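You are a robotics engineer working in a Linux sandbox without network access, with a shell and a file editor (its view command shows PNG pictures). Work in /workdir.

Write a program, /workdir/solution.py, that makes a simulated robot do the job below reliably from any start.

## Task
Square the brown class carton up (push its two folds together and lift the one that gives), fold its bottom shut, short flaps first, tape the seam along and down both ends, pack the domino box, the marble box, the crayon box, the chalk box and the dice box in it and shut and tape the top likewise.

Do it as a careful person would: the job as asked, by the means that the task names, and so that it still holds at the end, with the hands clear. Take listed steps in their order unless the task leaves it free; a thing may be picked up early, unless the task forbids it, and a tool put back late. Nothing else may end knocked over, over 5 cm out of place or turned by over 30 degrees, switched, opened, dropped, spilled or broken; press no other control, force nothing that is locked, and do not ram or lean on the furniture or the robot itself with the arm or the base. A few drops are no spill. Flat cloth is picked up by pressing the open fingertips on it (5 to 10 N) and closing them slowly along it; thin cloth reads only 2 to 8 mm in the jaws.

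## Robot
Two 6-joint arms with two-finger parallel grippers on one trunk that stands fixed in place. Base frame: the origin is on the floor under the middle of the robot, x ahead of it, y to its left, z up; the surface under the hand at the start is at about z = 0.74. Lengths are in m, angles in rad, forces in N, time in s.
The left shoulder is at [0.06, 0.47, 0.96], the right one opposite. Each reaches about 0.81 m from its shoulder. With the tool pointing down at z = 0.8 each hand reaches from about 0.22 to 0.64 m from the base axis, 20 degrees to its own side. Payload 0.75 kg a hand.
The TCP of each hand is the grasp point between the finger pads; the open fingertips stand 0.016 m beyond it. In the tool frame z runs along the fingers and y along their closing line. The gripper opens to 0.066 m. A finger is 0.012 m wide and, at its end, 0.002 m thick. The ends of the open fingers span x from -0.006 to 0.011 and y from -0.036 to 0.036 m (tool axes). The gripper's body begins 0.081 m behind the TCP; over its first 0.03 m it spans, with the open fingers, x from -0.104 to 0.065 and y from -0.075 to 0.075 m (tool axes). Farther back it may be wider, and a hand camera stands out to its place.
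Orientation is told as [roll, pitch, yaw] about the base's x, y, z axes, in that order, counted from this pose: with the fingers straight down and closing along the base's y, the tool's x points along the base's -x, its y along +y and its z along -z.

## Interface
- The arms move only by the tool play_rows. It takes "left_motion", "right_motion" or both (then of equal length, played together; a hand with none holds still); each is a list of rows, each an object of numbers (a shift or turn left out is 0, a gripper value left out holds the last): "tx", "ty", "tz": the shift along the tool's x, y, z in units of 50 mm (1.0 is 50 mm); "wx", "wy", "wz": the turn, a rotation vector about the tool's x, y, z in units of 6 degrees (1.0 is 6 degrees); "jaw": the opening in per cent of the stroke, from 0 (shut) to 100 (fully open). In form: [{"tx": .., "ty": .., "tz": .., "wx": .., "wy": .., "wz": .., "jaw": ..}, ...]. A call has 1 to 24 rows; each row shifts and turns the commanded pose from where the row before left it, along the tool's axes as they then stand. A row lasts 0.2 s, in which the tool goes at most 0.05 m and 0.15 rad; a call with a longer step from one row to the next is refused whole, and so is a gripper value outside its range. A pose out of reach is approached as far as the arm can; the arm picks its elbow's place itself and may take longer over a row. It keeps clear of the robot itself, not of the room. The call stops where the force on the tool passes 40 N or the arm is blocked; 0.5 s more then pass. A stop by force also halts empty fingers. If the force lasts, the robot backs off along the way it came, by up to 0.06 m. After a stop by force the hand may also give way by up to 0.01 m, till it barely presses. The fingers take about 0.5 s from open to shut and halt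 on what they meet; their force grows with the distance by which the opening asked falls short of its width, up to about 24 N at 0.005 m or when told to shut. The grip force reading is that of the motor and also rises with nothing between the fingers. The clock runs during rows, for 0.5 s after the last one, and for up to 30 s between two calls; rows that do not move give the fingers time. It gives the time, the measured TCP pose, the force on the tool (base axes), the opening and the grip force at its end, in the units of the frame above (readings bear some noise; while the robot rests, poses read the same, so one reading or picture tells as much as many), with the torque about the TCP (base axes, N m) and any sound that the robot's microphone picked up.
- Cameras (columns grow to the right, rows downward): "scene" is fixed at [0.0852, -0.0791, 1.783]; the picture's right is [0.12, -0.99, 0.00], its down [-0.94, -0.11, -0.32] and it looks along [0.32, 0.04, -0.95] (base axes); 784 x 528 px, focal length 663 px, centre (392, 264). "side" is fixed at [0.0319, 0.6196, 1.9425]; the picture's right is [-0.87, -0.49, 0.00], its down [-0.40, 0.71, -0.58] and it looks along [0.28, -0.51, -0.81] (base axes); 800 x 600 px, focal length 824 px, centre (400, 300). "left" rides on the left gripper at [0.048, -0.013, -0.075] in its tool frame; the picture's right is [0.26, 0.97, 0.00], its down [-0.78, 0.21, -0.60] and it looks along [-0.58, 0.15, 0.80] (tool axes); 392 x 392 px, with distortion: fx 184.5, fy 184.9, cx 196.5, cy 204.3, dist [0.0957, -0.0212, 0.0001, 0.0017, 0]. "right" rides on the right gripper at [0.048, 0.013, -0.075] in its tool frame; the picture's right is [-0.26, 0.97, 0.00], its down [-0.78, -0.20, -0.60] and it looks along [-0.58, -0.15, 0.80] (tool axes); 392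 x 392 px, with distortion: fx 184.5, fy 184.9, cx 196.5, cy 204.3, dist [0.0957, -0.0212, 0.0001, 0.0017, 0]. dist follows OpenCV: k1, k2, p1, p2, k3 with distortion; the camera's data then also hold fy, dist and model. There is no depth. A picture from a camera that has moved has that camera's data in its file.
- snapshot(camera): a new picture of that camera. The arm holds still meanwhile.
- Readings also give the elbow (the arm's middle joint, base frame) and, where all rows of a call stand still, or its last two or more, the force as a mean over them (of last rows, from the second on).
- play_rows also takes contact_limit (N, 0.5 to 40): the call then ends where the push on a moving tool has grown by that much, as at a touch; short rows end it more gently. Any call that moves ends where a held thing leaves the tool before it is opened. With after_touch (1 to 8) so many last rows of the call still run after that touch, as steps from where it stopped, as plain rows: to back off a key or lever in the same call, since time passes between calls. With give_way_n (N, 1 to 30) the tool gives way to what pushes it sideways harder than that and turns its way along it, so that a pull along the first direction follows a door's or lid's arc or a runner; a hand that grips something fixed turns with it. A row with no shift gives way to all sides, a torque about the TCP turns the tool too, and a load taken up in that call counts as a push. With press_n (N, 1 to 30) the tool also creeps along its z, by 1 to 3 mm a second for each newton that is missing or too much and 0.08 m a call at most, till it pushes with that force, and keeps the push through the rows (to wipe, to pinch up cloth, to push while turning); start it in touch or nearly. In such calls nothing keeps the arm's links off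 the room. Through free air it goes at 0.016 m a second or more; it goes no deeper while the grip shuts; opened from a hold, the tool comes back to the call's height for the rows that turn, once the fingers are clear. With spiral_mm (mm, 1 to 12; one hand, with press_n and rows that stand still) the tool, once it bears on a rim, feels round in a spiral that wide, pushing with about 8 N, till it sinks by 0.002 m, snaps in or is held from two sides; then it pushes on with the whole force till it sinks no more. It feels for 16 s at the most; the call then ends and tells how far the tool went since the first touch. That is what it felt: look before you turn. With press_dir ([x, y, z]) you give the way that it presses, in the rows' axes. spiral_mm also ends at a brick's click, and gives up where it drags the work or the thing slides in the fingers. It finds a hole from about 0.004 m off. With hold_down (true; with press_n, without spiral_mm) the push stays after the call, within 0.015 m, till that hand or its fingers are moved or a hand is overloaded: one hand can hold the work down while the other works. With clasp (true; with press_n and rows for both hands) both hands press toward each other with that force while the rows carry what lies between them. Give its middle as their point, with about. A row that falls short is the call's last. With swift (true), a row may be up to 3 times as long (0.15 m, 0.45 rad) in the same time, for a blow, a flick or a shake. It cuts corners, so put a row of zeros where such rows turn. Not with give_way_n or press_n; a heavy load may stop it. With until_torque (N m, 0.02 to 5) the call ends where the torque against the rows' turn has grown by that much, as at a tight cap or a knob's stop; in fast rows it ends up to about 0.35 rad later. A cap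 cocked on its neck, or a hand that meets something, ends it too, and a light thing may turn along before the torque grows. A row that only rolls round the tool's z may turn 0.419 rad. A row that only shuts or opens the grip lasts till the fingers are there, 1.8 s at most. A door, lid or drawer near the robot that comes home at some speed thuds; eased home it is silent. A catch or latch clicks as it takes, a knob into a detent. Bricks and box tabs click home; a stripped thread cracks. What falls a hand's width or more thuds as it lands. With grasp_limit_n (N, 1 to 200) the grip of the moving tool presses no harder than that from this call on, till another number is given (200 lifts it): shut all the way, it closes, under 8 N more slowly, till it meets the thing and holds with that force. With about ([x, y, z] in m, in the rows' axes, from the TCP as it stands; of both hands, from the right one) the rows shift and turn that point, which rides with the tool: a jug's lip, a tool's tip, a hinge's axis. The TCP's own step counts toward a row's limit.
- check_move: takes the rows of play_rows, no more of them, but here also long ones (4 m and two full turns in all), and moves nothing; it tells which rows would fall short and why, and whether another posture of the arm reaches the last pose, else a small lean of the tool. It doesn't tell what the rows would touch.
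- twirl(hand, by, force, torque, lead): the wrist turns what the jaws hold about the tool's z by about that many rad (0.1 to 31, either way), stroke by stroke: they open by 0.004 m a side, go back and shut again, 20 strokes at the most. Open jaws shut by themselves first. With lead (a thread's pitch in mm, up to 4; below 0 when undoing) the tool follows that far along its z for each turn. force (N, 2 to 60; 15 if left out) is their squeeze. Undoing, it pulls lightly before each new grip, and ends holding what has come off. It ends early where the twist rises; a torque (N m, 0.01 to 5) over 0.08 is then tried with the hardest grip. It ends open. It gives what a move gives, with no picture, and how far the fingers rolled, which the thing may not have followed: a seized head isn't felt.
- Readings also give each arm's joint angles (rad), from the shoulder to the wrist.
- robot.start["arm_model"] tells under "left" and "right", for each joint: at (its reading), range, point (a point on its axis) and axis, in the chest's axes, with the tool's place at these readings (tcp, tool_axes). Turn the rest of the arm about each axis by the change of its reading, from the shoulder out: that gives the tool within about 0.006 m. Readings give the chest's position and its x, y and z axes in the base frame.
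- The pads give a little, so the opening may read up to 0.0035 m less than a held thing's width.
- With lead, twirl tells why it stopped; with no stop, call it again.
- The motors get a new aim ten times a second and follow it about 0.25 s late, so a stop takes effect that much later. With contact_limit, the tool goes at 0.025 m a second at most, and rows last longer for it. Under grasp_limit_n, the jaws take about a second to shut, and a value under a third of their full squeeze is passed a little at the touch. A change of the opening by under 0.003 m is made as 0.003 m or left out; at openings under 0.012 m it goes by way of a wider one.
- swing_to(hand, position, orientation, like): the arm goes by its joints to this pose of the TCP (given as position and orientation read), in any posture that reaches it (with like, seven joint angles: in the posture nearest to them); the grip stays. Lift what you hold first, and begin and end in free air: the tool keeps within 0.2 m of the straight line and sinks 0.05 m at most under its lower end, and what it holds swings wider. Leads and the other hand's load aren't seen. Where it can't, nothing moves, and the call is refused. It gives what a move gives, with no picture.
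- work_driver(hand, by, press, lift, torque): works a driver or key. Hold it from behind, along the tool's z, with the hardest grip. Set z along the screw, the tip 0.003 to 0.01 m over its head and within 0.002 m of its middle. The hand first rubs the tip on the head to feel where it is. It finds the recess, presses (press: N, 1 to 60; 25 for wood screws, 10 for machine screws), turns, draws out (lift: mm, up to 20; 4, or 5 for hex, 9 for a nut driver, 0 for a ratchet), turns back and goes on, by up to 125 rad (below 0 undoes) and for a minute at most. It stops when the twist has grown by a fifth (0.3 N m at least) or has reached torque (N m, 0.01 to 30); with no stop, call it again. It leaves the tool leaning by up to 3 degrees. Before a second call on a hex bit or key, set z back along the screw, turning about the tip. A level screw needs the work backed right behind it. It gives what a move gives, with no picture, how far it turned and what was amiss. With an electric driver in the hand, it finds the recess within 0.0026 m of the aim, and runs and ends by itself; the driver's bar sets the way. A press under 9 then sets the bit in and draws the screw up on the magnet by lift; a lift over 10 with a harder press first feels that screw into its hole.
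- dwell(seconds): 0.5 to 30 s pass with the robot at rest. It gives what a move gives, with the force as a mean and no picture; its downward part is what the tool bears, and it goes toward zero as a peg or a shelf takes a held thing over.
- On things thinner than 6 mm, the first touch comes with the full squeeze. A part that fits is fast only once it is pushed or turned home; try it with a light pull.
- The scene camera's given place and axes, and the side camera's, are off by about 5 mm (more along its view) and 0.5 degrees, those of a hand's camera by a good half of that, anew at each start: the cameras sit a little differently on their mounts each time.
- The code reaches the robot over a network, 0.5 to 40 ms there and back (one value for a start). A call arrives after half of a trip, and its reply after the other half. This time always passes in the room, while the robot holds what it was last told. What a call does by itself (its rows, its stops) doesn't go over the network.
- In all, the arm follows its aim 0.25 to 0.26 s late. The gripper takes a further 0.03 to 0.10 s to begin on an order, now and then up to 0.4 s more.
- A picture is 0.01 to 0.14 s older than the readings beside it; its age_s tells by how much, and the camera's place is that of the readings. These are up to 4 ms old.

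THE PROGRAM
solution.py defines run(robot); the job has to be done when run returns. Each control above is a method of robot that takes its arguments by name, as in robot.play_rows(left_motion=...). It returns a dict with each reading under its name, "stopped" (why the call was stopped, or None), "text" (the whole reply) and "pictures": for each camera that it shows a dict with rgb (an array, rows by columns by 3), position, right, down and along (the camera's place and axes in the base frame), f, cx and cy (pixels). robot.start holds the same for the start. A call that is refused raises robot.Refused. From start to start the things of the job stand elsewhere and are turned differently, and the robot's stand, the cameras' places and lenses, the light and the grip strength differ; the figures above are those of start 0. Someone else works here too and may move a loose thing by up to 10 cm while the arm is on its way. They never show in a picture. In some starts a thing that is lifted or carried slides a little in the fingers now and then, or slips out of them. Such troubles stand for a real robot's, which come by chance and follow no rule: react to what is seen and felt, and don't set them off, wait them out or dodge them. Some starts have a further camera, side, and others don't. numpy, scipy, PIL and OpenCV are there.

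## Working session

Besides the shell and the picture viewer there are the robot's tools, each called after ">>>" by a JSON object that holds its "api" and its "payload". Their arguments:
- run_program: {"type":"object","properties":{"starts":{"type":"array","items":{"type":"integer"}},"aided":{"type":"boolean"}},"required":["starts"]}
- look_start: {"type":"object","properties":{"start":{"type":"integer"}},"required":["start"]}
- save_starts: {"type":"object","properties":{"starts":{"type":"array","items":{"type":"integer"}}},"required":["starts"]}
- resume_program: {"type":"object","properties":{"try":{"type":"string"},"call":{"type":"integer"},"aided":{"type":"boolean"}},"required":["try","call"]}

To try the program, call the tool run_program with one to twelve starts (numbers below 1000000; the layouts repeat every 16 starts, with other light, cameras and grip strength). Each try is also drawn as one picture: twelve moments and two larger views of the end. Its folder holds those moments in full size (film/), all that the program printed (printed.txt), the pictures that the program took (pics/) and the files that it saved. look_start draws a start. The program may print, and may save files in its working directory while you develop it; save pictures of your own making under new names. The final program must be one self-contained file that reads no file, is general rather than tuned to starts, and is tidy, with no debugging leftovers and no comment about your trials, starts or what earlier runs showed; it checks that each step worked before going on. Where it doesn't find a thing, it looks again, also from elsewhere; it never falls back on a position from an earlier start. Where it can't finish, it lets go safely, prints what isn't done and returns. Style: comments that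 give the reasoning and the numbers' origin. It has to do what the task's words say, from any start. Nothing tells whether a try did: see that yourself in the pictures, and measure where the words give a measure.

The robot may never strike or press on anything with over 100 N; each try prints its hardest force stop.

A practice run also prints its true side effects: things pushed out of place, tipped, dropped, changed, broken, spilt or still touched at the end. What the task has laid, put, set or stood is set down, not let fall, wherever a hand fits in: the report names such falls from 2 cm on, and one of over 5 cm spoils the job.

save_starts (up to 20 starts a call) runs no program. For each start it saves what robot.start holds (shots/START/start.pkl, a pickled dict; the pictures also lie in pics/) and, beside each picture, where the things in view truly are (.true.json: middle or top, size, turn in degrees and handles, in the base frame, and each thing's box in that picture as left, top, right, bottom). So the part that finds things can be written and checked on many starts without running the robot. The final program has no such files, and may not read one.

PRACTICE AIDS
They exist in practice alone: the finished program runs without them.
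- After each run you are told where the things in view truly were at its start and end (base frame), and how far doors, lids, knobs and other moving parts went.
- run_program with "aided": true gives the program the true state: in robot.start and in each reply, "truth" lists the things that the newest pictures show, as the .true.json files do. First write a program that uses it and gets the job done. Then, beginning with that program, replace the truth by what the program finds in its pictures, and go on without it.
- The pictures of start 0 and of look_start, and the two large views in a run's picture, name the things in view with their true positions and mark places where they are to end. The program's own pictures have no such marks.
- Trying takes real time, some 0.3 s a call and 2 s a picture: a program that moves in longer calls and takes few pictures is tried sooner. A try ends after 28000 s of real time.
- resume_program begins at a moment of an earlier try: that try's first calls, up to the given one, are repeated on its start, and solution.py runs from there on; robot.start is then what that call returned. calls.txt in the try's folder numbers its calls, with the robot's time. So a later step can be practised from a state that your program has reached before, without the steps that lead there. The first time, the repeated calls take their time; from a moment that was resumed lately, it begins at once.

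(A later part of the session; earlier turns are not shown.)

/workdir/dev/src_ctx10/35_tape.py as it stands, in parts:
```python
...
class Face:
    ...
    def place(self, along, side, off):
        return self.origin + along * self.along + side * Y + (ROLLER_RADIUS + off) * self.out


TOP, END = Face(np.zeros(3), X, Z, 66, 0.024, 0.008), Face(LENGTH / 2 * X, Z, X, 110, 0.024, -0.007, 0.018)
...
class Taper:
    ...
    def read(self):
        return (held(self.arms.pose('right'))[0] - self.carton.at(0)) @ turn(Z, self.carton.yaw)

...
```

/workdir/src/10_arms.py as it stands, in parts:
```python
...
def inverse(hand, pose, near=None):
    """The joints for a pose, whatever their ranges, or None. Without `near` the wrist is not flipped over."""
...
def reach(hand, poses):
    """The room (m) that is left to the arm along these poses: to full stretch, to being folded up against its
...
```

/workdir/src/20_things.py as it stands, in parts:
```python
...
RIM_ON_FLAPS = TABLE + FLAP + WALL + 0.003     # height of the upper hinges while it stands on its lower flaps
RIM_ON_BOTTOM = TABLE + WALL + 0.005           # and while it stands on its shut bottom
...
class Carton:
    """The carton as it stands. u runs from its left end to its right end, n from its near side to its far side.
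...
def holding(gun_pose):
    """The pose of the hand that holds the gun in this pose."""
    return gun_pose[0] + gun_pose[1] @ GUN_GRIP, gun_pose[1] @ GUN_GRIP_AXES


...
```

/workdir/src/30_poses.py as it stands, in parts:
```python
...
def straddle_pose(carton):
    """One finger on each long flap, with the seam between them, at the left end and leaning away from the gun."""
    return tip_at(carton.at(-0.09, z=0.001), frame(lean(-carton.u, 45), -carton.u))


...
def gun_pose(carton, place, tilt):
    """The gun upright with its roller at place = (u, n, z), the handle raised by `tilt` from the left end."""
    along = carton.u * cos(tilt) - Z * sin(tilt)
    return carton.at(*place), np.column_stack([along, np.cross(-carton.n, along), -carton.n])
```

```bash
cd /workdir; cat src/30_poses.py
```

```text
# ---------------------------------------------------------------- where the hands go
PARKED = {'left': (np.array([0.22, 0.55, 1.12]), TOOL_DOWN), 'right': (np.array([0.22, -0.62, 1.12]), TOOL_DOWN)}
ROOM = 0.025         # room that is enough, in reach and around things: more than the arms' and cameras' errors
FINGER = STROKE / 2


def roomiest(options, room, what, enough=ROOM, least=0.0):
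    """The first option that leaves enough room, or else the one that leaves most."""
    best, most = None, least
    for option in options:
        found = room(option, most)
        if found >= enough:
            return option
        if found > most:
            best, most = option, found
    if best is None:
        raise Snag(f'there is no room to {what}')
    return best


def least_of(rooms, floor):
    """The least of some rooms, which are worked out only while the result can still beat `floor`."""
    least = np.inf
    for room in rooms:
        least = min(least, room)
        if least <= floor:
            break
    return least


def stop_pose(blank, ahead, corner=0):
    """Shut fingers on the table at the left fold. As the wall there rises they climb it and lean back, so that
    the hand clears both the wall and the goods behind it."""
    climb = np.clip((corner - 30) / 35, 0, 1)
    z = 0.055 * climb
    point = blank.at(-LENGTH / 2 - 0.012 + z * cos(corner) / sin(max(corner, 30)), ahead, z)
    return tip_at(point, frame(lean(-blank.u, 20 + 28 * climb), -blank.ahead))


def lifter_pose(blank, corner, radius=WIDTH):
    """Open fingers side by side at the right fold, which rises on an arc as the carton opens to `corner`."""
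    point = blank.at(LENGTH / 2 + radius * cos(corner) + 0.018, z=radius * sin(corner))
    return tip_at(point, frame(lean(blank.u, 15), blank.u))


def pinch_pose(carton, side, along, tilt, angle):
    """Fingers astride a long flap that stands at `angle`, the hand tilted in its plane toward the right end."""
    point = carton.on_flap(side, angle, FLAP - 0.02, along)
    up = unit(point - carton.on_flap(side, angle, 0, along))
    return point, frame(-up * cos(tilt) - carton.u * sin(tilt), -carton.u)


def haul_poses(carton):
    """Each hand holds a long flap toward its own shoulder. The left one has to lean, and stays 2 cm over the short flap."""
    return {'left': pinch_pose(carton, 'far', -0.06, -42, carton.flaps['far']),
            'right': pinch_pose(carton, 'near', 0.085, 5, carton.flaps['near'])}


def end_pusher_pose(carton, end, angle):
    """The fingertips of the hand of that end behind its short flap."""
    body = lean(-carton.u, 40) if end == 'left' else lean(carton.u, 5)
    return tip_at(carton.on_flap(end, angle, 0.062, off=0.007), frame(body, -carton.u))


def span_pose(carton, z):
    """Open fingers that hold both short flaps down, leaning out of the way of the far flap and the left hand."""
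    axes = frame(-Z - 0.4 * carton.u + 0.27 * carton.n, -carton.n)
    return tip_at(carton.at(-0.052, -0.005, z), axes, FINGER * np.sign(axes[:, 1] @ -carton.u))


def folder_pose(carton, angle):
    """The left hand's hold on the far flap, tilted so far that the hand passes the left end as it folds the flap."""
    return pinch_pose(carton, 'far', -0.095, -62, angle)


def side_pusher_pose(carton, angle):
    """One open finger behind the near flap; the other passes over it and comes down on the far flap."""
    axes = turn(carton.u, 25 * np.clip(1 - angle / 85, 0, 1)) @ frame(lean(carton.u, 10), -carton.u)
    # While the flap is upright the push is level and tends to shove the carton, so it acts near the free edge.
    radius = np.interp(angle, (0, 35, 85), (0.066, 0.074, WIDTH / 2 - FINGER + 0.002))
    return tip_at(carton.on_flap('near', angle, radius, 0.015, 0.004), axes, FINGER * np.sign(axes[:, 1] @ -carton.n))


def straddle_pose(carton):
    """One finger on each long flap, with the seam between them, at the left end and leaning away from the gun."""
    return tip_at(carton.at(-0.09, z=0.001), frame(lean(-carton.u, 45), -carton.u))


def anchor_pose(carton, angle=90, radius=0.025, along=-0.025):
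    """Shut fingers on the far flap, leaning away from the seam so that the other hand or the gun passes."""
    out = unit(carton.n - 0.7 * carton.u)
    return tip_at(carton.on_flap('far', angle, radius, along, 0.001), frame(lean(out, 48), carton.n))


def box_grip(box, toward, pitch, camera, tilt=0):
    """Fingers across a box, their tips 19 mm under its top. The hand leans by `pitch` toward one end (1 or -1),
    which leaves the box level, and by `tilt` to the side. `camera` is 1 with the camera toward that end, or else -1."""
    along = toward * way(box.yaw)
    return tip_at(box.top - 0.019 * Z, turn(along, tilt) @ frame(lean(along, pitch), camera * along))


# Toward which end and which side of the carton each box goes. Boxes of like height lie side by side, so that the
# finger between them clears the first one's edge. There is no room left on the floor for the dice box.
SLOTS = {'domino': (-1, -1), 'marble': (-1, 1), 'crayon': (1, 1), 'chalk': (1, -1), 'dice': (1, 1)}
PACKING_PITCH = 16      # the hand leans away from the carton's end by this, for its camera to pass the short flap


def slot(carton, name):
    """A box in its place in the carton: 12 mm from the end wall, or on the crayon box."""
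    (end, side), (length, width, height) = SLOTS[name], BOXES[name]
    u, n, floor = LENGTH / 2 - 0.014 - length / 2, 0.018 + width / 2, FLOOR
    if name == 'dice':
        u, n, floor = 0.052, 0.018 + BOXES['crayon'][1] / 2, FLOOR + BOXES['crayon'][2]
    return Block(carton.at(end * u, side * n, floor + height - carton.rim), carton.yaw, length, width, height)


def stowing(carton, name):
    """The hand's way from above the flaps to a box's place. Its fingers widen to 0.15 m, so that it can be upright only
    in the middle of the carton: as it sinks and moves out to the wall, it rolls about the box's inner lower edge."""
    (end, side), box = SLOTS[name], slot(carton, name)
    point, axes = box_grip(box, -end, PACKING_PITCH, -1)
    edge, poses = box.top - box.height * Z - side * box.width / 2 * carton.n, []
    for height, tilt, inward in (0.215, 2, 1), (0.11, 4, 0.8), (0.07, 12, 0.4), (0.045, 18, 0.12), (0, 21, 0):
        roll = turn(carton.u, side * tilt * (0.75 if name == 'dice' else 1))
        away = inward * (0.3 * level(carton.middle - box.top) + 0.7 * (carton.middle - box.top) @ carton.n * carton.n)
        poses.append((edge + roll @ (point - edge) + away + Z * max(0, FLOOR + height - edge[2], 0.4 * height), roll @ axes))
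    return poses


@dataclass
class Clasp:
    """Open fingers round an upright edge of the carton, which centres itself between them; on a flat wall they would
    slip. `edge` is the place held, in the carton's own axes. The hand's body stands up from the level by `pitch`, with
    the camera above (1) or below (-1), and turns toward its own shoulder by up to `give`."""
    hand: str
    edge: np.ndarray
    pitch: float
    camera: int
    give: float = 0.0

    @property
    def out(self):
        return unit(level(self.edge))

    def pose(self, box, squeeze):
        middle, axes = box
        split = unit(np.sign(level(self.edge)))
        skew = np.clip(0.4 * near_angle(bearing(SHOULDER[self.hand] - middle - axes @ self.edge) - bearing(axes @ split), 0), -self.give, self.give)
        out = turn(Z, skew) @ split
        # As the carton rolls over, the pitch goes through zero, so that the hand's body is the upper part again.
        side, pitch = turn(out, -skew) @ Z, self.pitch * axes[2, 2]
        # The fingertips span a right angle, so their middle is half the opening from the edge (less their own width).
        tips = self.edge - turn(Z, -skew) @ split * (FINGER - 0.006) - self.out * squeeze
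        point, tool = tip_at(tips, frame(-out * cos(pitch) - side * sin(pitch), self.camera * side))
        return middle + axes @ point, axes @ tool


def gun_pose(carton, place, tilt):
    """The gun upright with its roller at place = (u, n, z), the handle raised by `tilt` from the left end."""
    along = carton.u * cos(tilt) - Z * sin(tilt)
    return carton.at(*place), np.column_stack([along, np.cross(-carton.n, along), -carton.n])
```

View /workdir/runs/096_start2/film.png

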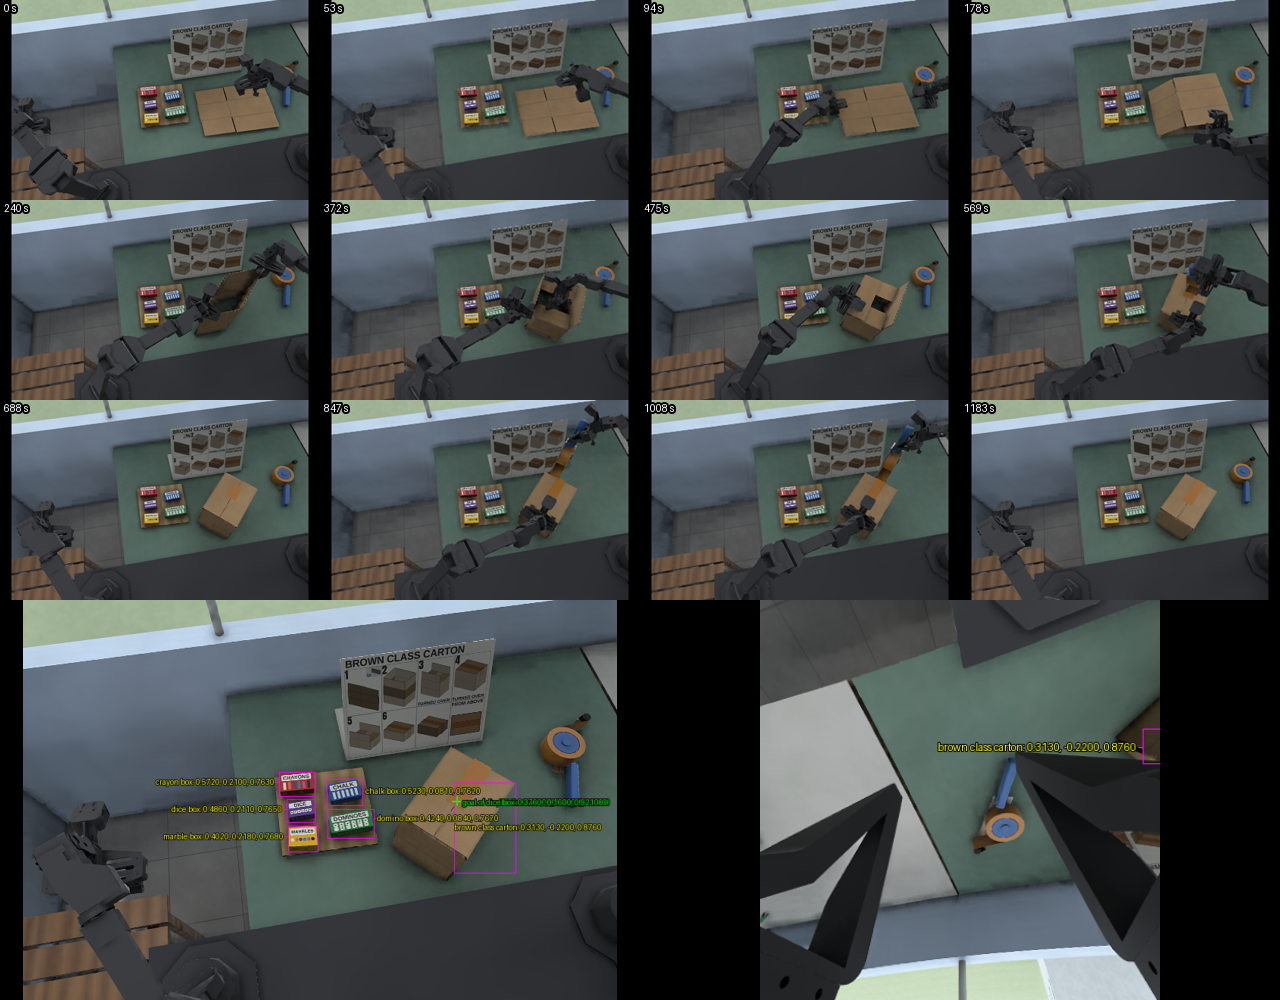

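```bash
cd /workdir; awk '$1>=335 && $1<=356' runs/096_start2/log.txt | cut -c1-190; ls runs/096_start2/shots | grep jpg | tr '\n' ' '; ls runs/096_start2/film
```

```text
335     ~ r t=579.5 at [ 0.357 -0.101  1.134] miss [ 0 -3 -1] rot [0 0 0] bias [0 0 0] F [0 2 2] w 0.0218 q [ 1.  -0.1  1.6 -0.5  0.9  0.1]
336     ~ r t=580.2 at [ 0.357 -0.102  1.132] miss [  1  -2 -10] rot [ 0  1 -1] bias [0 0 0] F [0 3 8] w 0.0218 q [ 1.  -0.1  1.7 -0.5  0.8  0.1]
337     ~ r t=580.9 at [ 0.363 -0.107  1.132] miss [  2  -2 -11] rot [ 0  1 -1] bias [0 0 0] F [0 3 7] w 0.0218 q [ 1.  -0.1  1.7 -0.5  0.8  0.1]
337    top -0.002 [-0.002  0.014  0.012] [] False [0.1 3.2 6.9]
338     ~ r t=581.6 at [ 0.37  -0.112  1.132] miss [  2  -2 -10] rot [ 0  1 -1] bias [0 0 0] F [-1  2  7] w 0.0218 q [ 1.  -0.1  1.7 -0.5  0.8  0.1]
338    top 0.007 [0.007 0.014 0.012] [] False [-0.8  2.   6.6]
339     ~ r t=582.4 at [ 0.378 -0.116  1.131] miss [ 2 -3 -9] rot [ 0  1 -1] bias [0 0 0] F [0 4 5] w 0.0218 q [ 1.  -0.1  1.7 -0.5  0.8  0. ]
339    top 0.015 [0.015 0.016 0.011] [] False [0.  3.5 4.7]
340     ~ r t=583.1 at [ 0.385 -0.123  1.13 ] miss [ 1 -2 -9] rot [ 0  1 -1] bias [0 0 0] F [0 2 5] w 0.0218 q [ 0.9 -0.1  1.7 -0.4  0.8 -0. ]
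340    top 0.025 [0.025 0.014 0.01 ] [] False [-0.2  1.5  4.7]
341     ~ r t=583.8 at [ 0.393 -0.129  1.13 ] miss [ 1 -1 -8] rot [ 0  1 -1] bias [0 0 0] F [0 1 6] w 0.0218 q [ 0.9 -0.1  1.7 -0.4  0.8 -0. ]
341    top 0.035 [0.035 0.012 0.01 ] [] False [-0.4  0.9  6. ]
342     ~ r t=584.5 at [ 0.4   -0.135  1.13 ] miss [ 1 -1 -8] rot [0 1 0] bias [0 0 0] F [0 1 3] w 0.0218 q [ 0.9 -0.1  1.7 -0.4  0.8 -0.1]
342    top 0.043 [0.043 0.013 0.01 ] [] False [-0.4  0.8  3.4]
343     ~ r t=585.9 at [ 0.4   -0.137  1.161] miss [1 2 4] rot [ 0 -1  1] bias [0 0 0] F [-3 -3 -6] w 0.0218 q [ 0.9 -0.1  1.6 -0.3  0.9 -0.1]
344     ~ r t=586.6 at [ 0.4   -0.136  1.161] miss [ 0  2 -2] rot [-1 -1  1] bias [0 0 0] F [ 0 -1 -3] w 0.0218 q [ 0.9 -0.1  1.6 -0.3  0.9 -0.1]
345     ~ r t=587.3 at [ 0.4   -0.135  1.148] miss [0 2 0] rot [ 0 -1  1] bias [0 0 0] F [ 1  1 -3] w 0.0218 q [ 0.9 -0.1  1.6 -0.3  0.8 -0.1]
346     ~ r t=588.2 at [ 0.4   -0.134  1.134] miss [-1  1  1] rot [ 0 -1  0] bias [0 0 0] F [ 0  0 -4] w 0.0218 q [ 0.9 -0.1  1.6 -0.3  0.8 -0.1]
347     ~ r t=589.1 at [ 0.401 -0.132  1.128] miss [-2 -1 -6] rot [0 0 0] bias [0 0 0] F [1 2 5] w 0.0218 q [ 0.9 -0.1  1.7 -0.4  0.8 -0.1]
348     ~ r t=589.9 at [ 0.402 -0.132  1.123] miss [-2 -1 -7] rot [ 1  1 -1] bias [0 0 0] F [2 2 5] w 0.0218 q [ 0.9 -0.1  1.7 -0.4  0.7 -0.1]
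349     ~ r t=590.6 at [ 0.401 -0.133  1.117] miss [-2  0 -5] rot [ 1  1 -1] bias [0 0 0] F [1 2 4] w 0.0218 q [ 0.9 -0.1  1.7 -0.4  0.7 -0.1]
350     ~ r t=591.3 at [ 0.4   -0.133  1.111] miss [-1  0 -5] rot [ 1  1 -1] bias [0 0 0] F [1 1 3] w 0.0218 q [ 0.9 -0.1  1.7 -0.4  0.7 -0.1]
351     ~ r t=592.0 at [ 0.4   -0.133  1.106] miss [-1  0 -6] rot [ 1  1 -1] bias [0 0 0] F [1 1 2] w 0.0218 q [ 0.9 -0.1  1.7 -0.4  0.7 -0.1]
352     ~ r t=592.7 at [ 0.4   -0.135  1.1  ] miss [-1  2 -6] rot [ 1  1 -1] bias [0 0 0] F [1 1 2] w 0.0218 q [ 0.9 -0.1  1.8 -0.4  0.7 -0. ]
353     ~ r t=593.5 at [ 0.4   -0.134  1.096] miss [-1  1 -7] rot [ 0  1 -1] bias [0 0 0] F [0 0 2] w 0.0218 q [ 0.9 -0.1  1.8 -0.4  0.7 -0. ]
354     ~ r t=594.2 at [ 0.4   -0.133  1.094] miss [ -1   0 -10] rot [ 0  1 -1] bias [0 0 0] F [1 3 4] w 0.0218 q [ 0.9 -0.1  1.8 -0.4  0.6 -0. ]
354    dab 0.040 0 [ 0.044  0.015 -0.026] False
355     ~ r t=595.5 at [ 0.4   -0.134  1.121] miss [-1  1  7] rot [ 0 -1  1] bias [0 0 0] F [-2 -1 -4] w 0.0218 q [ 0.9 -0.1  1.7 -0.4  0.8 -0.1]
356     ~ r t=596.2 at [ 0.399 -0.135  1.113] miss [-2 -3  9] rot [ 0 -1  0] bias [0 0 0] F [ 3  3 -4] w 0.0218 q [ 0.9 -0.1  1.7 -0.4  0.8 -0.1]
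0002_scene.jpg 0005_left.jpg 0007_left.jpg 0010_left.jpg 0012_left.jpg 0014_left.jpg 0018_right.jpg 0020_right.jpg 0022_right.jpg 0025_right.jpg 0027_right.jpg 0029_right.jpg 0032_right.jpg 0034_right.jpg 0037_scene.jpg 0038_scene.jpg 0093_scene.jpg 0111_scene.jpg 0125_scene.jpg 0136_scene.jpg 0145_scene.jpg 0154_scene.jpg 0166_scene.jpg 0172_scene.jpg 0188_scene.jpg 0199_scene.jpg 0213_scene.jpg 0230_scene.jpg 0251_scene.jpg 0276_scene.jpg 0278_right.jpg 0282_right.jpg 0422_scene.jpg 0442_scene.jpg 0454_right.jpg 0458_right.jpg 0627_scene.jpg 0646_scene.jpg 0658_right.jpg 0662_right.jpg 0905_scene.jpg 00_0s.png
01_53s.png
02_94s.png
03_178s.png
04_240s.png
05_372s.png
06_475s.png
07_569s.png
08_688s.png
09_847s.png
10_1008s.png
11_1183s.png
```

```bash
cd /workdir; awk '$1>=355 && $1<=500' runs/096_start12/log.txt | grep -v -E "    ~|heard" | cut -c1-150; awk '$1>=497 && $1<=501' runs/096_start12/log.txt | cut -c1-190; grep -n -A22 "^class Gun" src/20_things.py; grep -n -B3 -A12 "def holding" src/20_things.py
```

```text
355    top 0.105 [0.105 0.011 0.014] ['rip'] False [-2.5 -1.   6.3]
356    top 0.113 [0.113 0.012 0.014] [] False [-3.2 -0.9  6.6]
357    top 0.133 [0.133 0.004 0.006] [] True [ 1.2 -1.  -0.5]
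367    bite 0.016 0.024 [ 0.124  0.018 -0.013] [] [ 7.168  2.979 -3.6  ] 0.220
368    bite 0.016 0.027 [ 0.122  0.018 -0.013] [] [ 7.723  3.405 -3.3  ] 0.223
369    bite 0.016 0.030 [ 0.12   0.019 -0.012] [] [ 8.607  3.075 -2.6  ] 0.223
379    bite 0.029 0.024 [ 0.127  0.03  -0.01 ] [] [ 8.297  3.971 -1.8  ] 0.220
380    bite 0.029 0.027 [ 0.124  0.031 -0.009] [] [ 7.371  4.521 -2.1  ] 0.220
381    bite 0.029 0.030 [ 0.121  0.031 -0.01 ] [] [ 7.516  4.003 -3.4  ] 0.223
393    bite 0.003 0.024 [ 0.118  0.005 -0.014] [] [ 7.371  4.521 -3.   ] 0.223
394    bite 0.003 0.027 [ 0.117  0.004 -0.013] ['rip'] [ 8.559  3.794 -3.9  ] 0.223
398    down [ 0.114  0.002 -0.021] 0
399    down [ 0.114  0.    -0.029] 1
400    down [ 0.113  0.001 -0.034] 0
401    down [ 0.113  0.    -0.042] 0
402    end -0.041 [ 0.113  0.001 -0.041] 0 False [ 5.243 -0.262 -6.2  ] 0.226
403    end -0.038 [ 0.113  0.001 -0.038] 0 False [ 4.243 -0.273 -5.9  ] 0.226
404    end -0.035 [ 0.112  0.002 -0.035] 0 False [ 5.184  1.457 -5.9  ] 0.226
405    end -0.028 [ 0.112  0.002 -0.028] 0 False [ 4.762 -0.128 -5.9  ] 0.226
406    end -0.026 [ 0.112  0.002 -0.026] 0 False [ 4.804 -0.347 -5.2  ] 0.226
407    end -0.022 [ 0.111  0.002 -0.022] 0 False [ 3.69   0.941 -6.3  ] 0.226
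408    end -0.016 [ 0.112  0.002 -0.016] 0 False [ 3.743 -0.279 -5.9  ] 0.226
409    end -0.013 [ 0.112  0.002 -0.013] 0 False [ 5.024 -0.305 -6.1  ] 0.226
410    end -0.007 [ 0.112  0.003 -0.007] 0 False [ 4.238  0.227 -5.6  ] 0.226
411    end -0.003 [ 0.112  0.003 -0.003] 0 False [ 4.145 -0.474 -6.2  ] 0.226
412    end 0.003 [0.112 0.003 0.003] 0 False [ 2.865 -0.449 -6.7  ] 0.226
413    end 0.009 [0.111 0.004 0.009] 0 False [ 2.646 -0.491 -5.4  ] 0.226
414    end 0.012 [0.111 0.004 0.012] 0 False [ 2.463 -0.253 -5.7  ] 0.226
415    end 0.022 [0.107 0.006 0.022] 0 False [ 0.138 -1.659 -4.6  ] 0.223
416    end 0.028 [0.087 0.009 0.028] 0 True [-2.314 -2.406 -5.6  ] 0.220
426    bite 0.015 0.024 [ 0.117  0.018 -0.011] [] [ 7.059  3.778 -2.3  ] 0.220
427    bite 0.015 0.027 [ 0.116  0.016 -0.013] [] [ 7.797  3.966 -2.1  ] 0.220
428    bite 0.015 0.030 [ 0.115  0.016 -0.013] ['rip'] [ 8.162  3.49  -2.9  ] 0.220
433    down [ 0.113  0.012 -0.021] 0
434    down [ 0.112  0.011 -0.029] 0
435    down [ 0.112  0.01  -0.036] 0
436    down [ 0.112  0.01  -0.041] 0
437    down [ 0.111  0.011 -0.048] 0
438    end -0.048 [ 0.111  0.011 -0.048] 0 False [ 5.841 -0.056 -5.8  ] 0.223
439    end -0.047 [ 0.11   0.01  -0.047] 0 False [ 5.061 -0.024 -5.4  ] 0.226
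440    end -0.043 [ 0.11   0.01  -0.043] 0 False [ 5.28   0.018 -6.   ] 0.226
441    end -0.036 [ 0.11   0.012 -0.036] 0 False [ 5.048 -0.665 -6.6  ] 0.226
442    end -0.031 [ 0.11   0.012 -0.031] 0 False [ 4.492 -1.091 -5.6  ] 0.226
443    end -0.028 [ 0.109  0.012 -0.028] 0 False [ 4.426 -0.511 -6.9  ] 0.226
444    end -0.024 [ 0.109  0.012 -0.024] 0 False [ 4.511 -0.95  -6.   ] 0.226
445    end -0.021 [ 0.108  0.012 -0.021] 0 False [ 5.158  0.177 -6.3  ] 0.226
446    end -0.016 [ 0.109  0.012 -0.016] 0 False [ 4.695  0.452 -6.   ] 0.226
447    end -0.011 [ 0.108  0.013 -0.011] 0 False [ 4.175 -1.334 -5.1  ] 0.226
448    end -0.004 [ 0.109  0.013 -0.004] 0 False [ 2.852 -1.089 -6.1  ] 0.226
449    end 0.001 [0.108 0.014 0.001] 0 False [ 3.339 -1.723 -5.6  ] 0.226
450    end 0.006 [0.109 0.014 0.006] 0 False [ 2.693 -1.21  -6.4  ] 0.226
451    end 0.010 [0.108 0.014 0.01 ] 0 False [ 3.656 -1.48  -5.9  ] 0.226
452    end 0.017 [0.108 0.015 0.017] 0 False [ 2.797 -1.509 -4.1  ] 0.226
453    end 0.027 [0.084 0.021 0.027] 0 True [-2.026 -1.302 -4.7  ] 0.220
463    bite 0.019 0.024 [ 0.119  0.021 -0.011] [] [ 6.101  3.547 -3.5  ] 0.209
464    bite 0.019 0.027 [ 0.119  0.021 -0.011] [] [ 7.016  3.997 -2.6  ] 0.209
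465    bite 0.019 0.030 [ 0.118  0.02  -0.012] [] [ 7.474  4.222 -2.7  ] 0.209
476    bite 0.040 0.024 [ 0.12   0.041 -0.012] [] [ 7.767  4.826 -1.9  ] 0.209
477    bite 0.040 0.027 [ 0.12   0.04  -0.012] [] [ 8.706  4.916 -2.7  ] 0.209
478    bite 0.040 0.030 [ 0.119  0.04  -0.012] ['rip'] [ 8.559  3.794 -1.8  ] 0.209
483    down [ 0.113  0.036 -0.02 ] 0
484    down [ 0.112  0.036 -0.028] 1
485    down [ 0.112  0.037 -0.034] 0
486    down [ 0.111  0.036 -0.041] 0
487    end -0.040 [ 0.111  0.036 -0.04 ] 0 False [ 6.8    1.815 -5.   ] 0.215
488    end -0.037 [ 0.11   0.035 -0.037] 0 False [ 4.714  0.592 -6.2  ] 0.215
489    end -0.033 [ 0.11   0.036 -0.033] 0 False [ 5.208  1.097 -6.   ] 0.215
490    end -0.028 [ 0.11   0.037 -0.028] 0 False [ 3.817  0.282 -7.2  ] 0.215
491    end -0.024 [ 0.11   0.037 -0.024] 1 False [ 4.134  0.525 -5.8  ] 0.215
492    end -0.017 [ 0.109  0.038 -0.017] 1 False [ 3.725 -0.419 -5.2  ] 0.217
493    end -0.011 [ 0.109  0.039 -0.011] 1 False [ 3.363 -2.083 -6.1  ] 0.217
494    end -0.004 [ 0.109  0.039 -0.004] 1 False [ 2.455 -1.393 -5.6  ] 0.217
495    end 0.002 [0.11  0.04  0.002] 1 False [ 0.789 -2.671 -6.4  ] 0.217
496    end 0.006 [0.109 0.04  0.006] 2 False [ 1.12  -1.788 -6.1  ] 0.217
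497    end 0.012 [0.109 0.04  0.012] 2 False [ 1.083 -2.068 -6.5  ] 0.217
498    end 0.021 [0.104 0.042 0.021] 3 False [ 1.334 -1.245 -2.3  ] 0.215
500   !! stopped in row 4 (right hand): the arm was blocked; the commanded pose is now the measured one
500 SNAG shut the bottom and tape one half of it stopped in row 4 (right hand): the arm was blocked; the commanded pose is now the measured one move:1
497     ~ r t=726.0 at [ 0.583 -0.253  1.116] miss [-13  20  10] rot [ 1  2 -1] bias [0 0 0] F [ 0 -2 -6] w 0.0217 q [ 0.2  0.5  0.9  0.7  1.3 -0.7]
497    end 0.012 [0.109 0.04  0.012] 2 False [ 1.083 -2.068 -6.5  ] 0.217
498   !! heard: rip
498     ~ r t=726.7 at [ 0.583 -0.253  1.123] miss [-13  19   7] rot [1 1 1] bias [0 0 0] F [ 0 -2 -2] w 0.0215 q [ 0.2  0.5  0.9  0.7  1.4 -0.6]
498    end 0.021 [0.104 0.042 0.021] 3 False [ 1.334 -1.245 -2.3  ] 0.215
499     ~ r t=728.3 at [ 0.62  -0.271  1.128] miss [-6  4  6] rot [ 0 -1  0] bias [0 0 0] F [-6 -1 -6] w 0.0209 q [ 0.1  0.7  0.4  0.7  1.6 -0.5]
500   !! heard: snap
500   !! stopped in row 4 (right hand): the arm was blocked; the commanded pose is now the measured one
500     ~ r t=729.6 at [ 0.614 -0.264  1.026] miss [-165   83  208] rot [-18 -38   2] bias [0 0 0] F [ 1  0 -4] w 0.0209 q [ 0.2  0.6  0.9  0.6  1.3 -0.7]
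500 SNAG shut the bottom and tape one half of it stopped in row 4 (right hand): the arm was blocked; the commanded pose is now the measured one move:1160 < fly:1164 < tape_half:1808
501 == snag t=730 C(0.385,-0.163 y-36.8 c90 L90 R90 N90 F90) l miss [ -1   2 -10] F [0 3 0] w 0.0661 r miss [0 0 0] F [ 1  0 -4] w 0.0209
173:class Gun:
174-    """The tape gun as it lies on its side."""
175-    handle: np.ndarray
176-    yaw: float
177-
178-    def pose(self):
179-        return self.handle - turn(Z, self.yaw) @ GUN_HANDLE, turn(Z, self.yaw)
180-
181-    def shape(self):
182-        """Its blue parts: the handle and the reel's hub."""
183-        roller, axes = self.pose()
184-        hub = roller + axes @ GUN_REEL + Z * 0.027
185-        return [cuboid(self.handle + 0.005 * axes[:, 0], self.yaw, (0.13, 0.022, 0.028)), hub + 0.037 * CIRCLE]
186-
187-    def blocks(self):
188-        roller, axes = self.pose()
189-        top = Z * GUN_THICK / 2
190-        return {'gun': Block(roller + axes @ (-0.145, 0.02, 0) + top, self.yaw, 0.31, 0.05, GUN_THICK),
191-                'reel': Block(roller + axes @ GUN_REEL + top, self.yaw, 2 * REEL_RADIUS, 2 * REEL_RADIUS, GUN_THICK)}
192-
193-
194-def holding(gun_pose):
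195-    """The pose of the hand that holds the gun in this pose."""
191-                'reel': Block(roller + axes @ GUN_REEL + top, self.yaw, 2 * REEL_RADIUS, 2 * REEL_RADIUS, GUN_THICK)}
192-
193-
194:def holding(gun_pose):
195-    """The pose of the hand that holds the gun in this pose."""
196-    return gun_pose[0] + gun_pose[1] @ GUN_GRIP, gun_pose[1] @ GUN_GRIP_AXES
197-
198-
199-def held(hand_pose):
200-    """The pose of the gun that the hand holds in this pose."""
201-    axes = hand_pose[1] @ GUN_GRIP_AXES.T
202-    return hand_pose[0] - axes @ GUN_GRIP, axes
```

```bash
cd /workdir; sed -n 1,60p src/20_things.py; sed -n 155,172p src/20_things.py; cat dev/off.py
```

```text
# ---------------------------------------------------------------- the things of the job
# The carton, between the middles of its walls; its flaps are a little shorter than half its width.
LENGTH, WIDTH, WALL, FLAP = 0.243, 0.174, 0.101, 0.083
RIM_ON_FLAPS = TABLE + FLAP + WALL + 0.003     # height of the upper hinges while it stands on its lower flaps
RIM_ON_BOTTOM = TABLE + WALL + 0.005           # and while it stands on its shut bottom
FLOOR = TABLE + 0.009                         # the shut bottom is two layers of card
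ENDS, SIDES = ('left', 'right'), ('near', 'far')
# What shows of it as it lies flat (the short flaps, the long flaps, the walls): from and to along it, half depth, height at left.
FLAT_FACES = (-0.118, 0.051, 0.135, 0.008), (0.051, 0.289, 0.1375, 0.014), (-0.1215, 0.293, 0.05, 0.009)
BOXES = {'domino': (0.115, 0.05, 0.036), 'marble': (0.075, 0.054, 0.038), 'crayon': (0.095, 0.055, 0.028),
         'chalk': (0.088, 0.052, 0.026), 'dice': (0.07, 0.044, 0.032)}
BOARD = (0.24, 0.26, 0.009)


@dataclass
class Block:
    """Something that stands on the table; `top` is the middle of its top face."""
    top: np.ndarray
    yaw: float
    length: float
    width: float
    height: float = 0.0

    def shape(self):
        return [cuboid(self.top - Z * self.height / 2, self.yaw, (self.length, self.width, self.height))]

    def footprint(self):
        return outline(self.shape()[0][[0, 2, 6, 4]], 5)

    def distance(self, points):
        local = (points - self.top) @ turn(Z, self.yaw)
        out = np.column_stack([np.abs(local[:, :2]) - (self.length / 2, self.width / 2), local[:, 2]])
        return (np.linalg.norm(np.maximum(out, 0), axis=1) + np.minimum(out.max(axis=1), 0)).min()


# The work stays between the deck that the arms stand on and the distance at which they no longer reach the table.
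BOUNDS = {'deck': Block(np.array([0.0, 0.0, 0.835]), 0, 0.4, 2), 'beyond': Block(np.array([0.84, 0.0, 1.1]), 0, 0.4, 2)}


def outline(corners, count=10):
    """Points along the edges of a polygon."""
    corners = np.asarray(corners)
    return np.concatenate(np.linspace(corners, np.roll(corners, 1, axis=0), count, endpoint=False))


@dataclass
class Blank:
    """The carton as it lies: flat, or opened to a tube by `corner`. `middle` is the middle of the long wall on
    the table, u runs along that wall to the right fold, and `ahead` from the bottom flaps to the top flaps."""
    middle: np.ndarray
    yaw: float
    corner: float = 0.0

    @property
    def u(self):
        return way(self.yaw)

    @property
        shifts, turns = np.arange(-reach, reach + 0.001, 0.01), np.arange(-swing, swing + 1, 5)
        grid = sorted(itertools.product(shifts, shifts, turns), key=lambda g: np.hypot(g[0], g[1]) + abs(g[2]) / 500)
        return (replace(self, middle=self.middle + (x, y, 0), yaw=self.yaw + yaw) for x, y, yaw in grid)


def half_turned(carton):
    """The same shut carton with its ends' names swapped."""
    return replace(carton, yaw=carton.yaw - 180)


# The tape gun in its own axes (along the handle to the head, to the reel's side, across), from its roller's middle.
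GUN_HANDLE, GUN_REEL = np.array([-0.235, 0.034, 0.0]), np.array([-0.106, 0.058, 0.0])
GUN_THICK, REEL_RADIUS, ROLLER_RADIUS = 0.058, 0.053, 0.013
# The hand takes the handle close behind the reel, leaning back so that its body clears the reel.
GUN_GRIP, GUN_GRIP_AXES = GUN_HANDLE + (0.038, 0.0, -0.01), frame(lean(-X, 46), X)


@dataclass
import numpy as np, glob, json, itertools, time
np.set_printoptions(precision=3, suppress=True, linewidth=200)
G={'__name__':'sol'}
exec(''.join(open(f).read() for f in sorted(glob.glob('/workdir/src/*.py'))),G); G['note']=lambda *a:None; globals().update({k:v for k,v in G.items() if not k.startswith('__')})
Job.note=staticmethod(lambda *a:None)
LAY=json.load(open('/workdir/dev/layouts.json'))
def job(s):
    j=object.__new__(Job); L=LAY[str(s)]; j.things=dict(BOUNDS)
    j.things.update({n:Block(np.array([*L[n][:2],0.749+z[2]]),L[n][2],*z) for n,z in BOXES.items()})
    j.things['board']=Block(np.array([*L['board'][:2],0.749]),L['board'][2],*BOARD)
    j.gun=Gun(np.array([*L['gun'][:2],0.769]),L['gun'][2]); j.things.update(j.gun.blocks()); return j
```

View /workdir/runs/096_start2/film/09_847s.png

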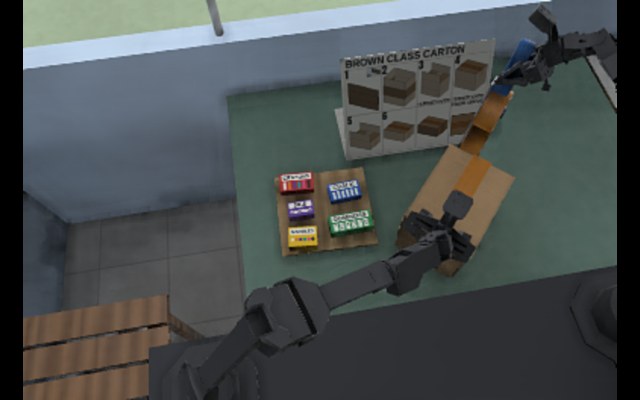

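```bash
cd /workdir; cat > dev/endr.py <<'E'
exec(open('/workdir/dev/off.py').read())
for rim in (RIM_ON_FLAPS,RIM_ON_BOTTOM):
  for mid in ((0.375,-0.165),(0.35,-0.165),(0.35,-0.12)):
    print('rim',rim,mid)
    for yaw in (-42,-50,-60,-70,-80,-90,-100,-110):
        c=Carton(np.array([*mid,0]),yaw,rim)
        r=[min(reach('right',[holding(gun_pose(c,END.place(z,0,off),t))]) for z in (-0.05,0.02) for off in (-0.02,0.025)) for t in (110,120,130,140,150,156)]
        top=min(reach('right',[holding(gun_pose(c,TOP.place(a,0,0),66))]) for a in (-0.02,0.13))
        print(yaw,(np.array(r)*1000).round().astype(int),'top %.0f'%(top*1000),'straddle %.0f'%(1000*reach('left',[straddle_pose(c)])), inverse('right',holding(gun_pose(c,END.place(-0.03,0,0),140))))
E
python3 dev/endr.py
```

```text
rim 0.9269999999999999 (0.375, -0.165)
-42 [57 39 23 10 -1 -6] top 99 straddle 77 [-0.129  0.746  0.991  1.086  1.553 -0.706]
-50 [93 79 67 57 49 45] top 113 straddle 49 [-0.199  0.555  1.331  1.111  1.424 -0.808]
-60 [121 131 125 119 115 109] top 116 straddle 28 [-0.286  0.351  1.671  1.164  1.293 -0.899]
-70 [ 95 121 149 175 163 145] top 91 straddle 32 [-0.372  0.156  1.966  1.228  1.185 -0.967]
-80 [ 71  94 125 155 157 160] top 66 straddle 58 [-0.458 -0.05   2.233  1.293  1.096 -1.007]
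-90 [ 58  66 100  90  85  86] top 41 straddle 85 [-0.544 -0.284  2.476  1.34   1.023 -0.996]
-100 [76 45 57 29 13 11] top 17 straddle 55 [-0.627 -0.583  2.691  1.324  0.969 -0.876]
-110 [105  63  24 -18 -54 -64] top -6 straddle 20 [-0.702 -1.01   2.852  1.169  0.967 -0.534]
rim 0.9269999999999999 (0.35, -0.165)
-42 [78 61 46 33 23 19] top 102 straddle 81 [-0.136  0.643  1.176  1.087  1.52  -0.782]
-50 [113 101  90  80  73  69] top 118 straddle 52 [-0.209  0.475  1.469  1.117  1.408 -0.865]
-60 [119 147 146 141 137 121] top 123 straddle 26 [-0.303  0.282  1.78   1.168  1.292 -0.943]
-70 [ 95 122 151 177 160 150] top 98 straddle 24 [-0.399  0.09   2.057  1.226  1.198 -1.001]
-80 [ 73  97 130 134 135 139] top 73 straddle 49 [-0.5   -0.117  2.31   1.279  1.125 -1.028]
-90 [65 72 86 71 65 66] top 49 straddle 85 [-0.61  -0.36   2.541  1.303  1.078 -0.998]
-100 [88 56 43 13 -4 -6] top 25 straddle 71 [-0.746 -0.678  2.739  1.256  1.082 -0.858]
-110 [ 97  56  17 -28 -64 -74] top 3 straddle 37 [-1.028 -1.125  2.875  1.119  1.293 -0.588]
rim 0.9269999999999999 (0.35, -0.12)
-42 [76 61 49 38 30 26] top 110 straddle 65 [-0.049  0.628  1.204  1.107  1.439 -0.755]
-50 [112 103  95  88  83  80] top 114 straddle 35 [-0.114  0.452  1.508  1.147  1.321 -0.841]
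-60 [100 126 152 153 148 129] top 89 straddle 9 [-0.194  0.25   1.829  1.213  1.197 -0.922]
-70 [ 74  97 126 156 180 164] top 63 straddle 13 [-0.27   0.047  2.113  1.288  1.091 -0.978]
-80 [ 56  67  99 120 116 118] top 38 straddle 43 [-0.341 -0.175  2.372  1.356  1.    -0.995]
-90 [62 40 65 56 43 41] top 13 straddle 82 [-0.397 -0.445  2.604  1.384  0.912 -0.926]
-100 [ 97  52  21   1 -29 -36] top -11 straddle 104 [-0.404 -0.813  2.794  1.285  0.81  -0.653]
-110 [ 112   63   15  -31  -82 -109] top -32 straddle 68 [ 0.069 -1.306  2.898  0.463  0.519  0.515]
rim 0.846 (0.375, -0.165)
-42 [ 96  72  50  29   8 -29] top 47 straddle 49 [-0.129  0.839  1.097  1.097  1.461 -0.882]
-50 [117 115  96  78  56  34] top 65 straddle 18 [-0.199  0.672  1.417  1.147  1.337 -0.994]
-60 [ 88 122 154 128  95  74] top 96 straddle -12 [-0.286  0.493  1.75   1.232  1.212 -1.116]
-70 [ 57  96 132 161 126 104] top 131 straddle -6 [-0.372  0.326  2.048  1.337  1.113 -1.232]
-80 [ 24  67 111 136 152 129] top 108 straddle 28 [-0.458  0.161  2.324  1.458  1.037 -1.344]
-90 [-5 32 63 65 79 85] top 80 straddle 69 [-0.544 -0.018  2.586  1.582  0.981 -1.44 ]
-100 [  8 -19   4  -7   4   9] top 55 straddle 67 [-0.627 -0.239  2.836  1.681  0.934 -1.479]
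-110 [ 35 -10 -46 -76 -71 -66] top 30 straddle 31 [-0.702 -0.622  3.065  1.644  0.862 -1.29 ]
rim 0.846 (0.35, -0.165)
-42 [119  95  73  53  35  10] top 51 straddle 54 [-0.136  0.749  1.269  1.105  1.429 -0.959]
-50 [113 138 120 102  71  50] top 72 straddle 22 [-0.209  0.6    1.551  1.156  1.32  -1.057]
-60 [ 85 121 153 140 106  85] top 105 straddle -13 [-0.303  0.433  1.859  1.24   1.209 -1.17 ]
-70 [ 56  96 133 165 135 112] top 141 straddle -15 [-0.399  0.272  2.141  1.338  1.121 -1.279]
-80 [ 24  69 103 113 130 134] top 115 straddle 18 [-0.5    0.108  2.405  1.443  1.058 -1.381]
-90 [-1 34 41 43 58 65] top 89 straddle 59 [-0.61  -0.074  2.658  1.537  1.016 -1.459]
-100 [ 22 -15 -17 -28 -14  -8] top 64 straddle 84 [-0.746 -0.312  2.898  1.57   0.996 -1.462]
-110 [ 24 -21 -58 -95 -84 -77] top 40 straddle 49 [-1.028 -0.769  3.107  1.346  1.092 -1.186]
rim 0.846 (0.35, -0.12)
-42 [117  96  77  59  41  17] top 62 straddle 40 [-0.049  0.735  1.295  1.139  1.353 -0.936]
-50 [ 96 129 126 110  77  57] top 85 straddle 8 [-0.114  0.58   1.589  1.205  1.24  -1.043]
-60 [ 64 101 135 146 112  92] top 118 straddle -31 [-0.194  0.406  1.908  1.311  1.125 -1.167]
-70 [ 31  72 112 149 142 119] top 105 straddle -22 [-0.27   0.237  2.199  1.439  1.034 -1.288]
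-80 [ -2  38  90  97 111 117] top 77 straddle 17 [-0.341  0.064  2.472  1.583  0.965 -1.401]
-90 [-1 -9 33 25 35 40] top 50 straddle 58 [-0.397 -0.136  2.731  1.731  0.905 -1.481]
-100 [ 40 -12 -23 -45 -41 -38] top 25 straddle 99 [-0.404 -0.424  2.974  1.85   0.808 -1.45 ]
-110 [  45  -10  -63 -105 -112 -115] top 2 straddle 81 [ 0.069 -1.081  3.156  1.617  0.224 -0.694]
```

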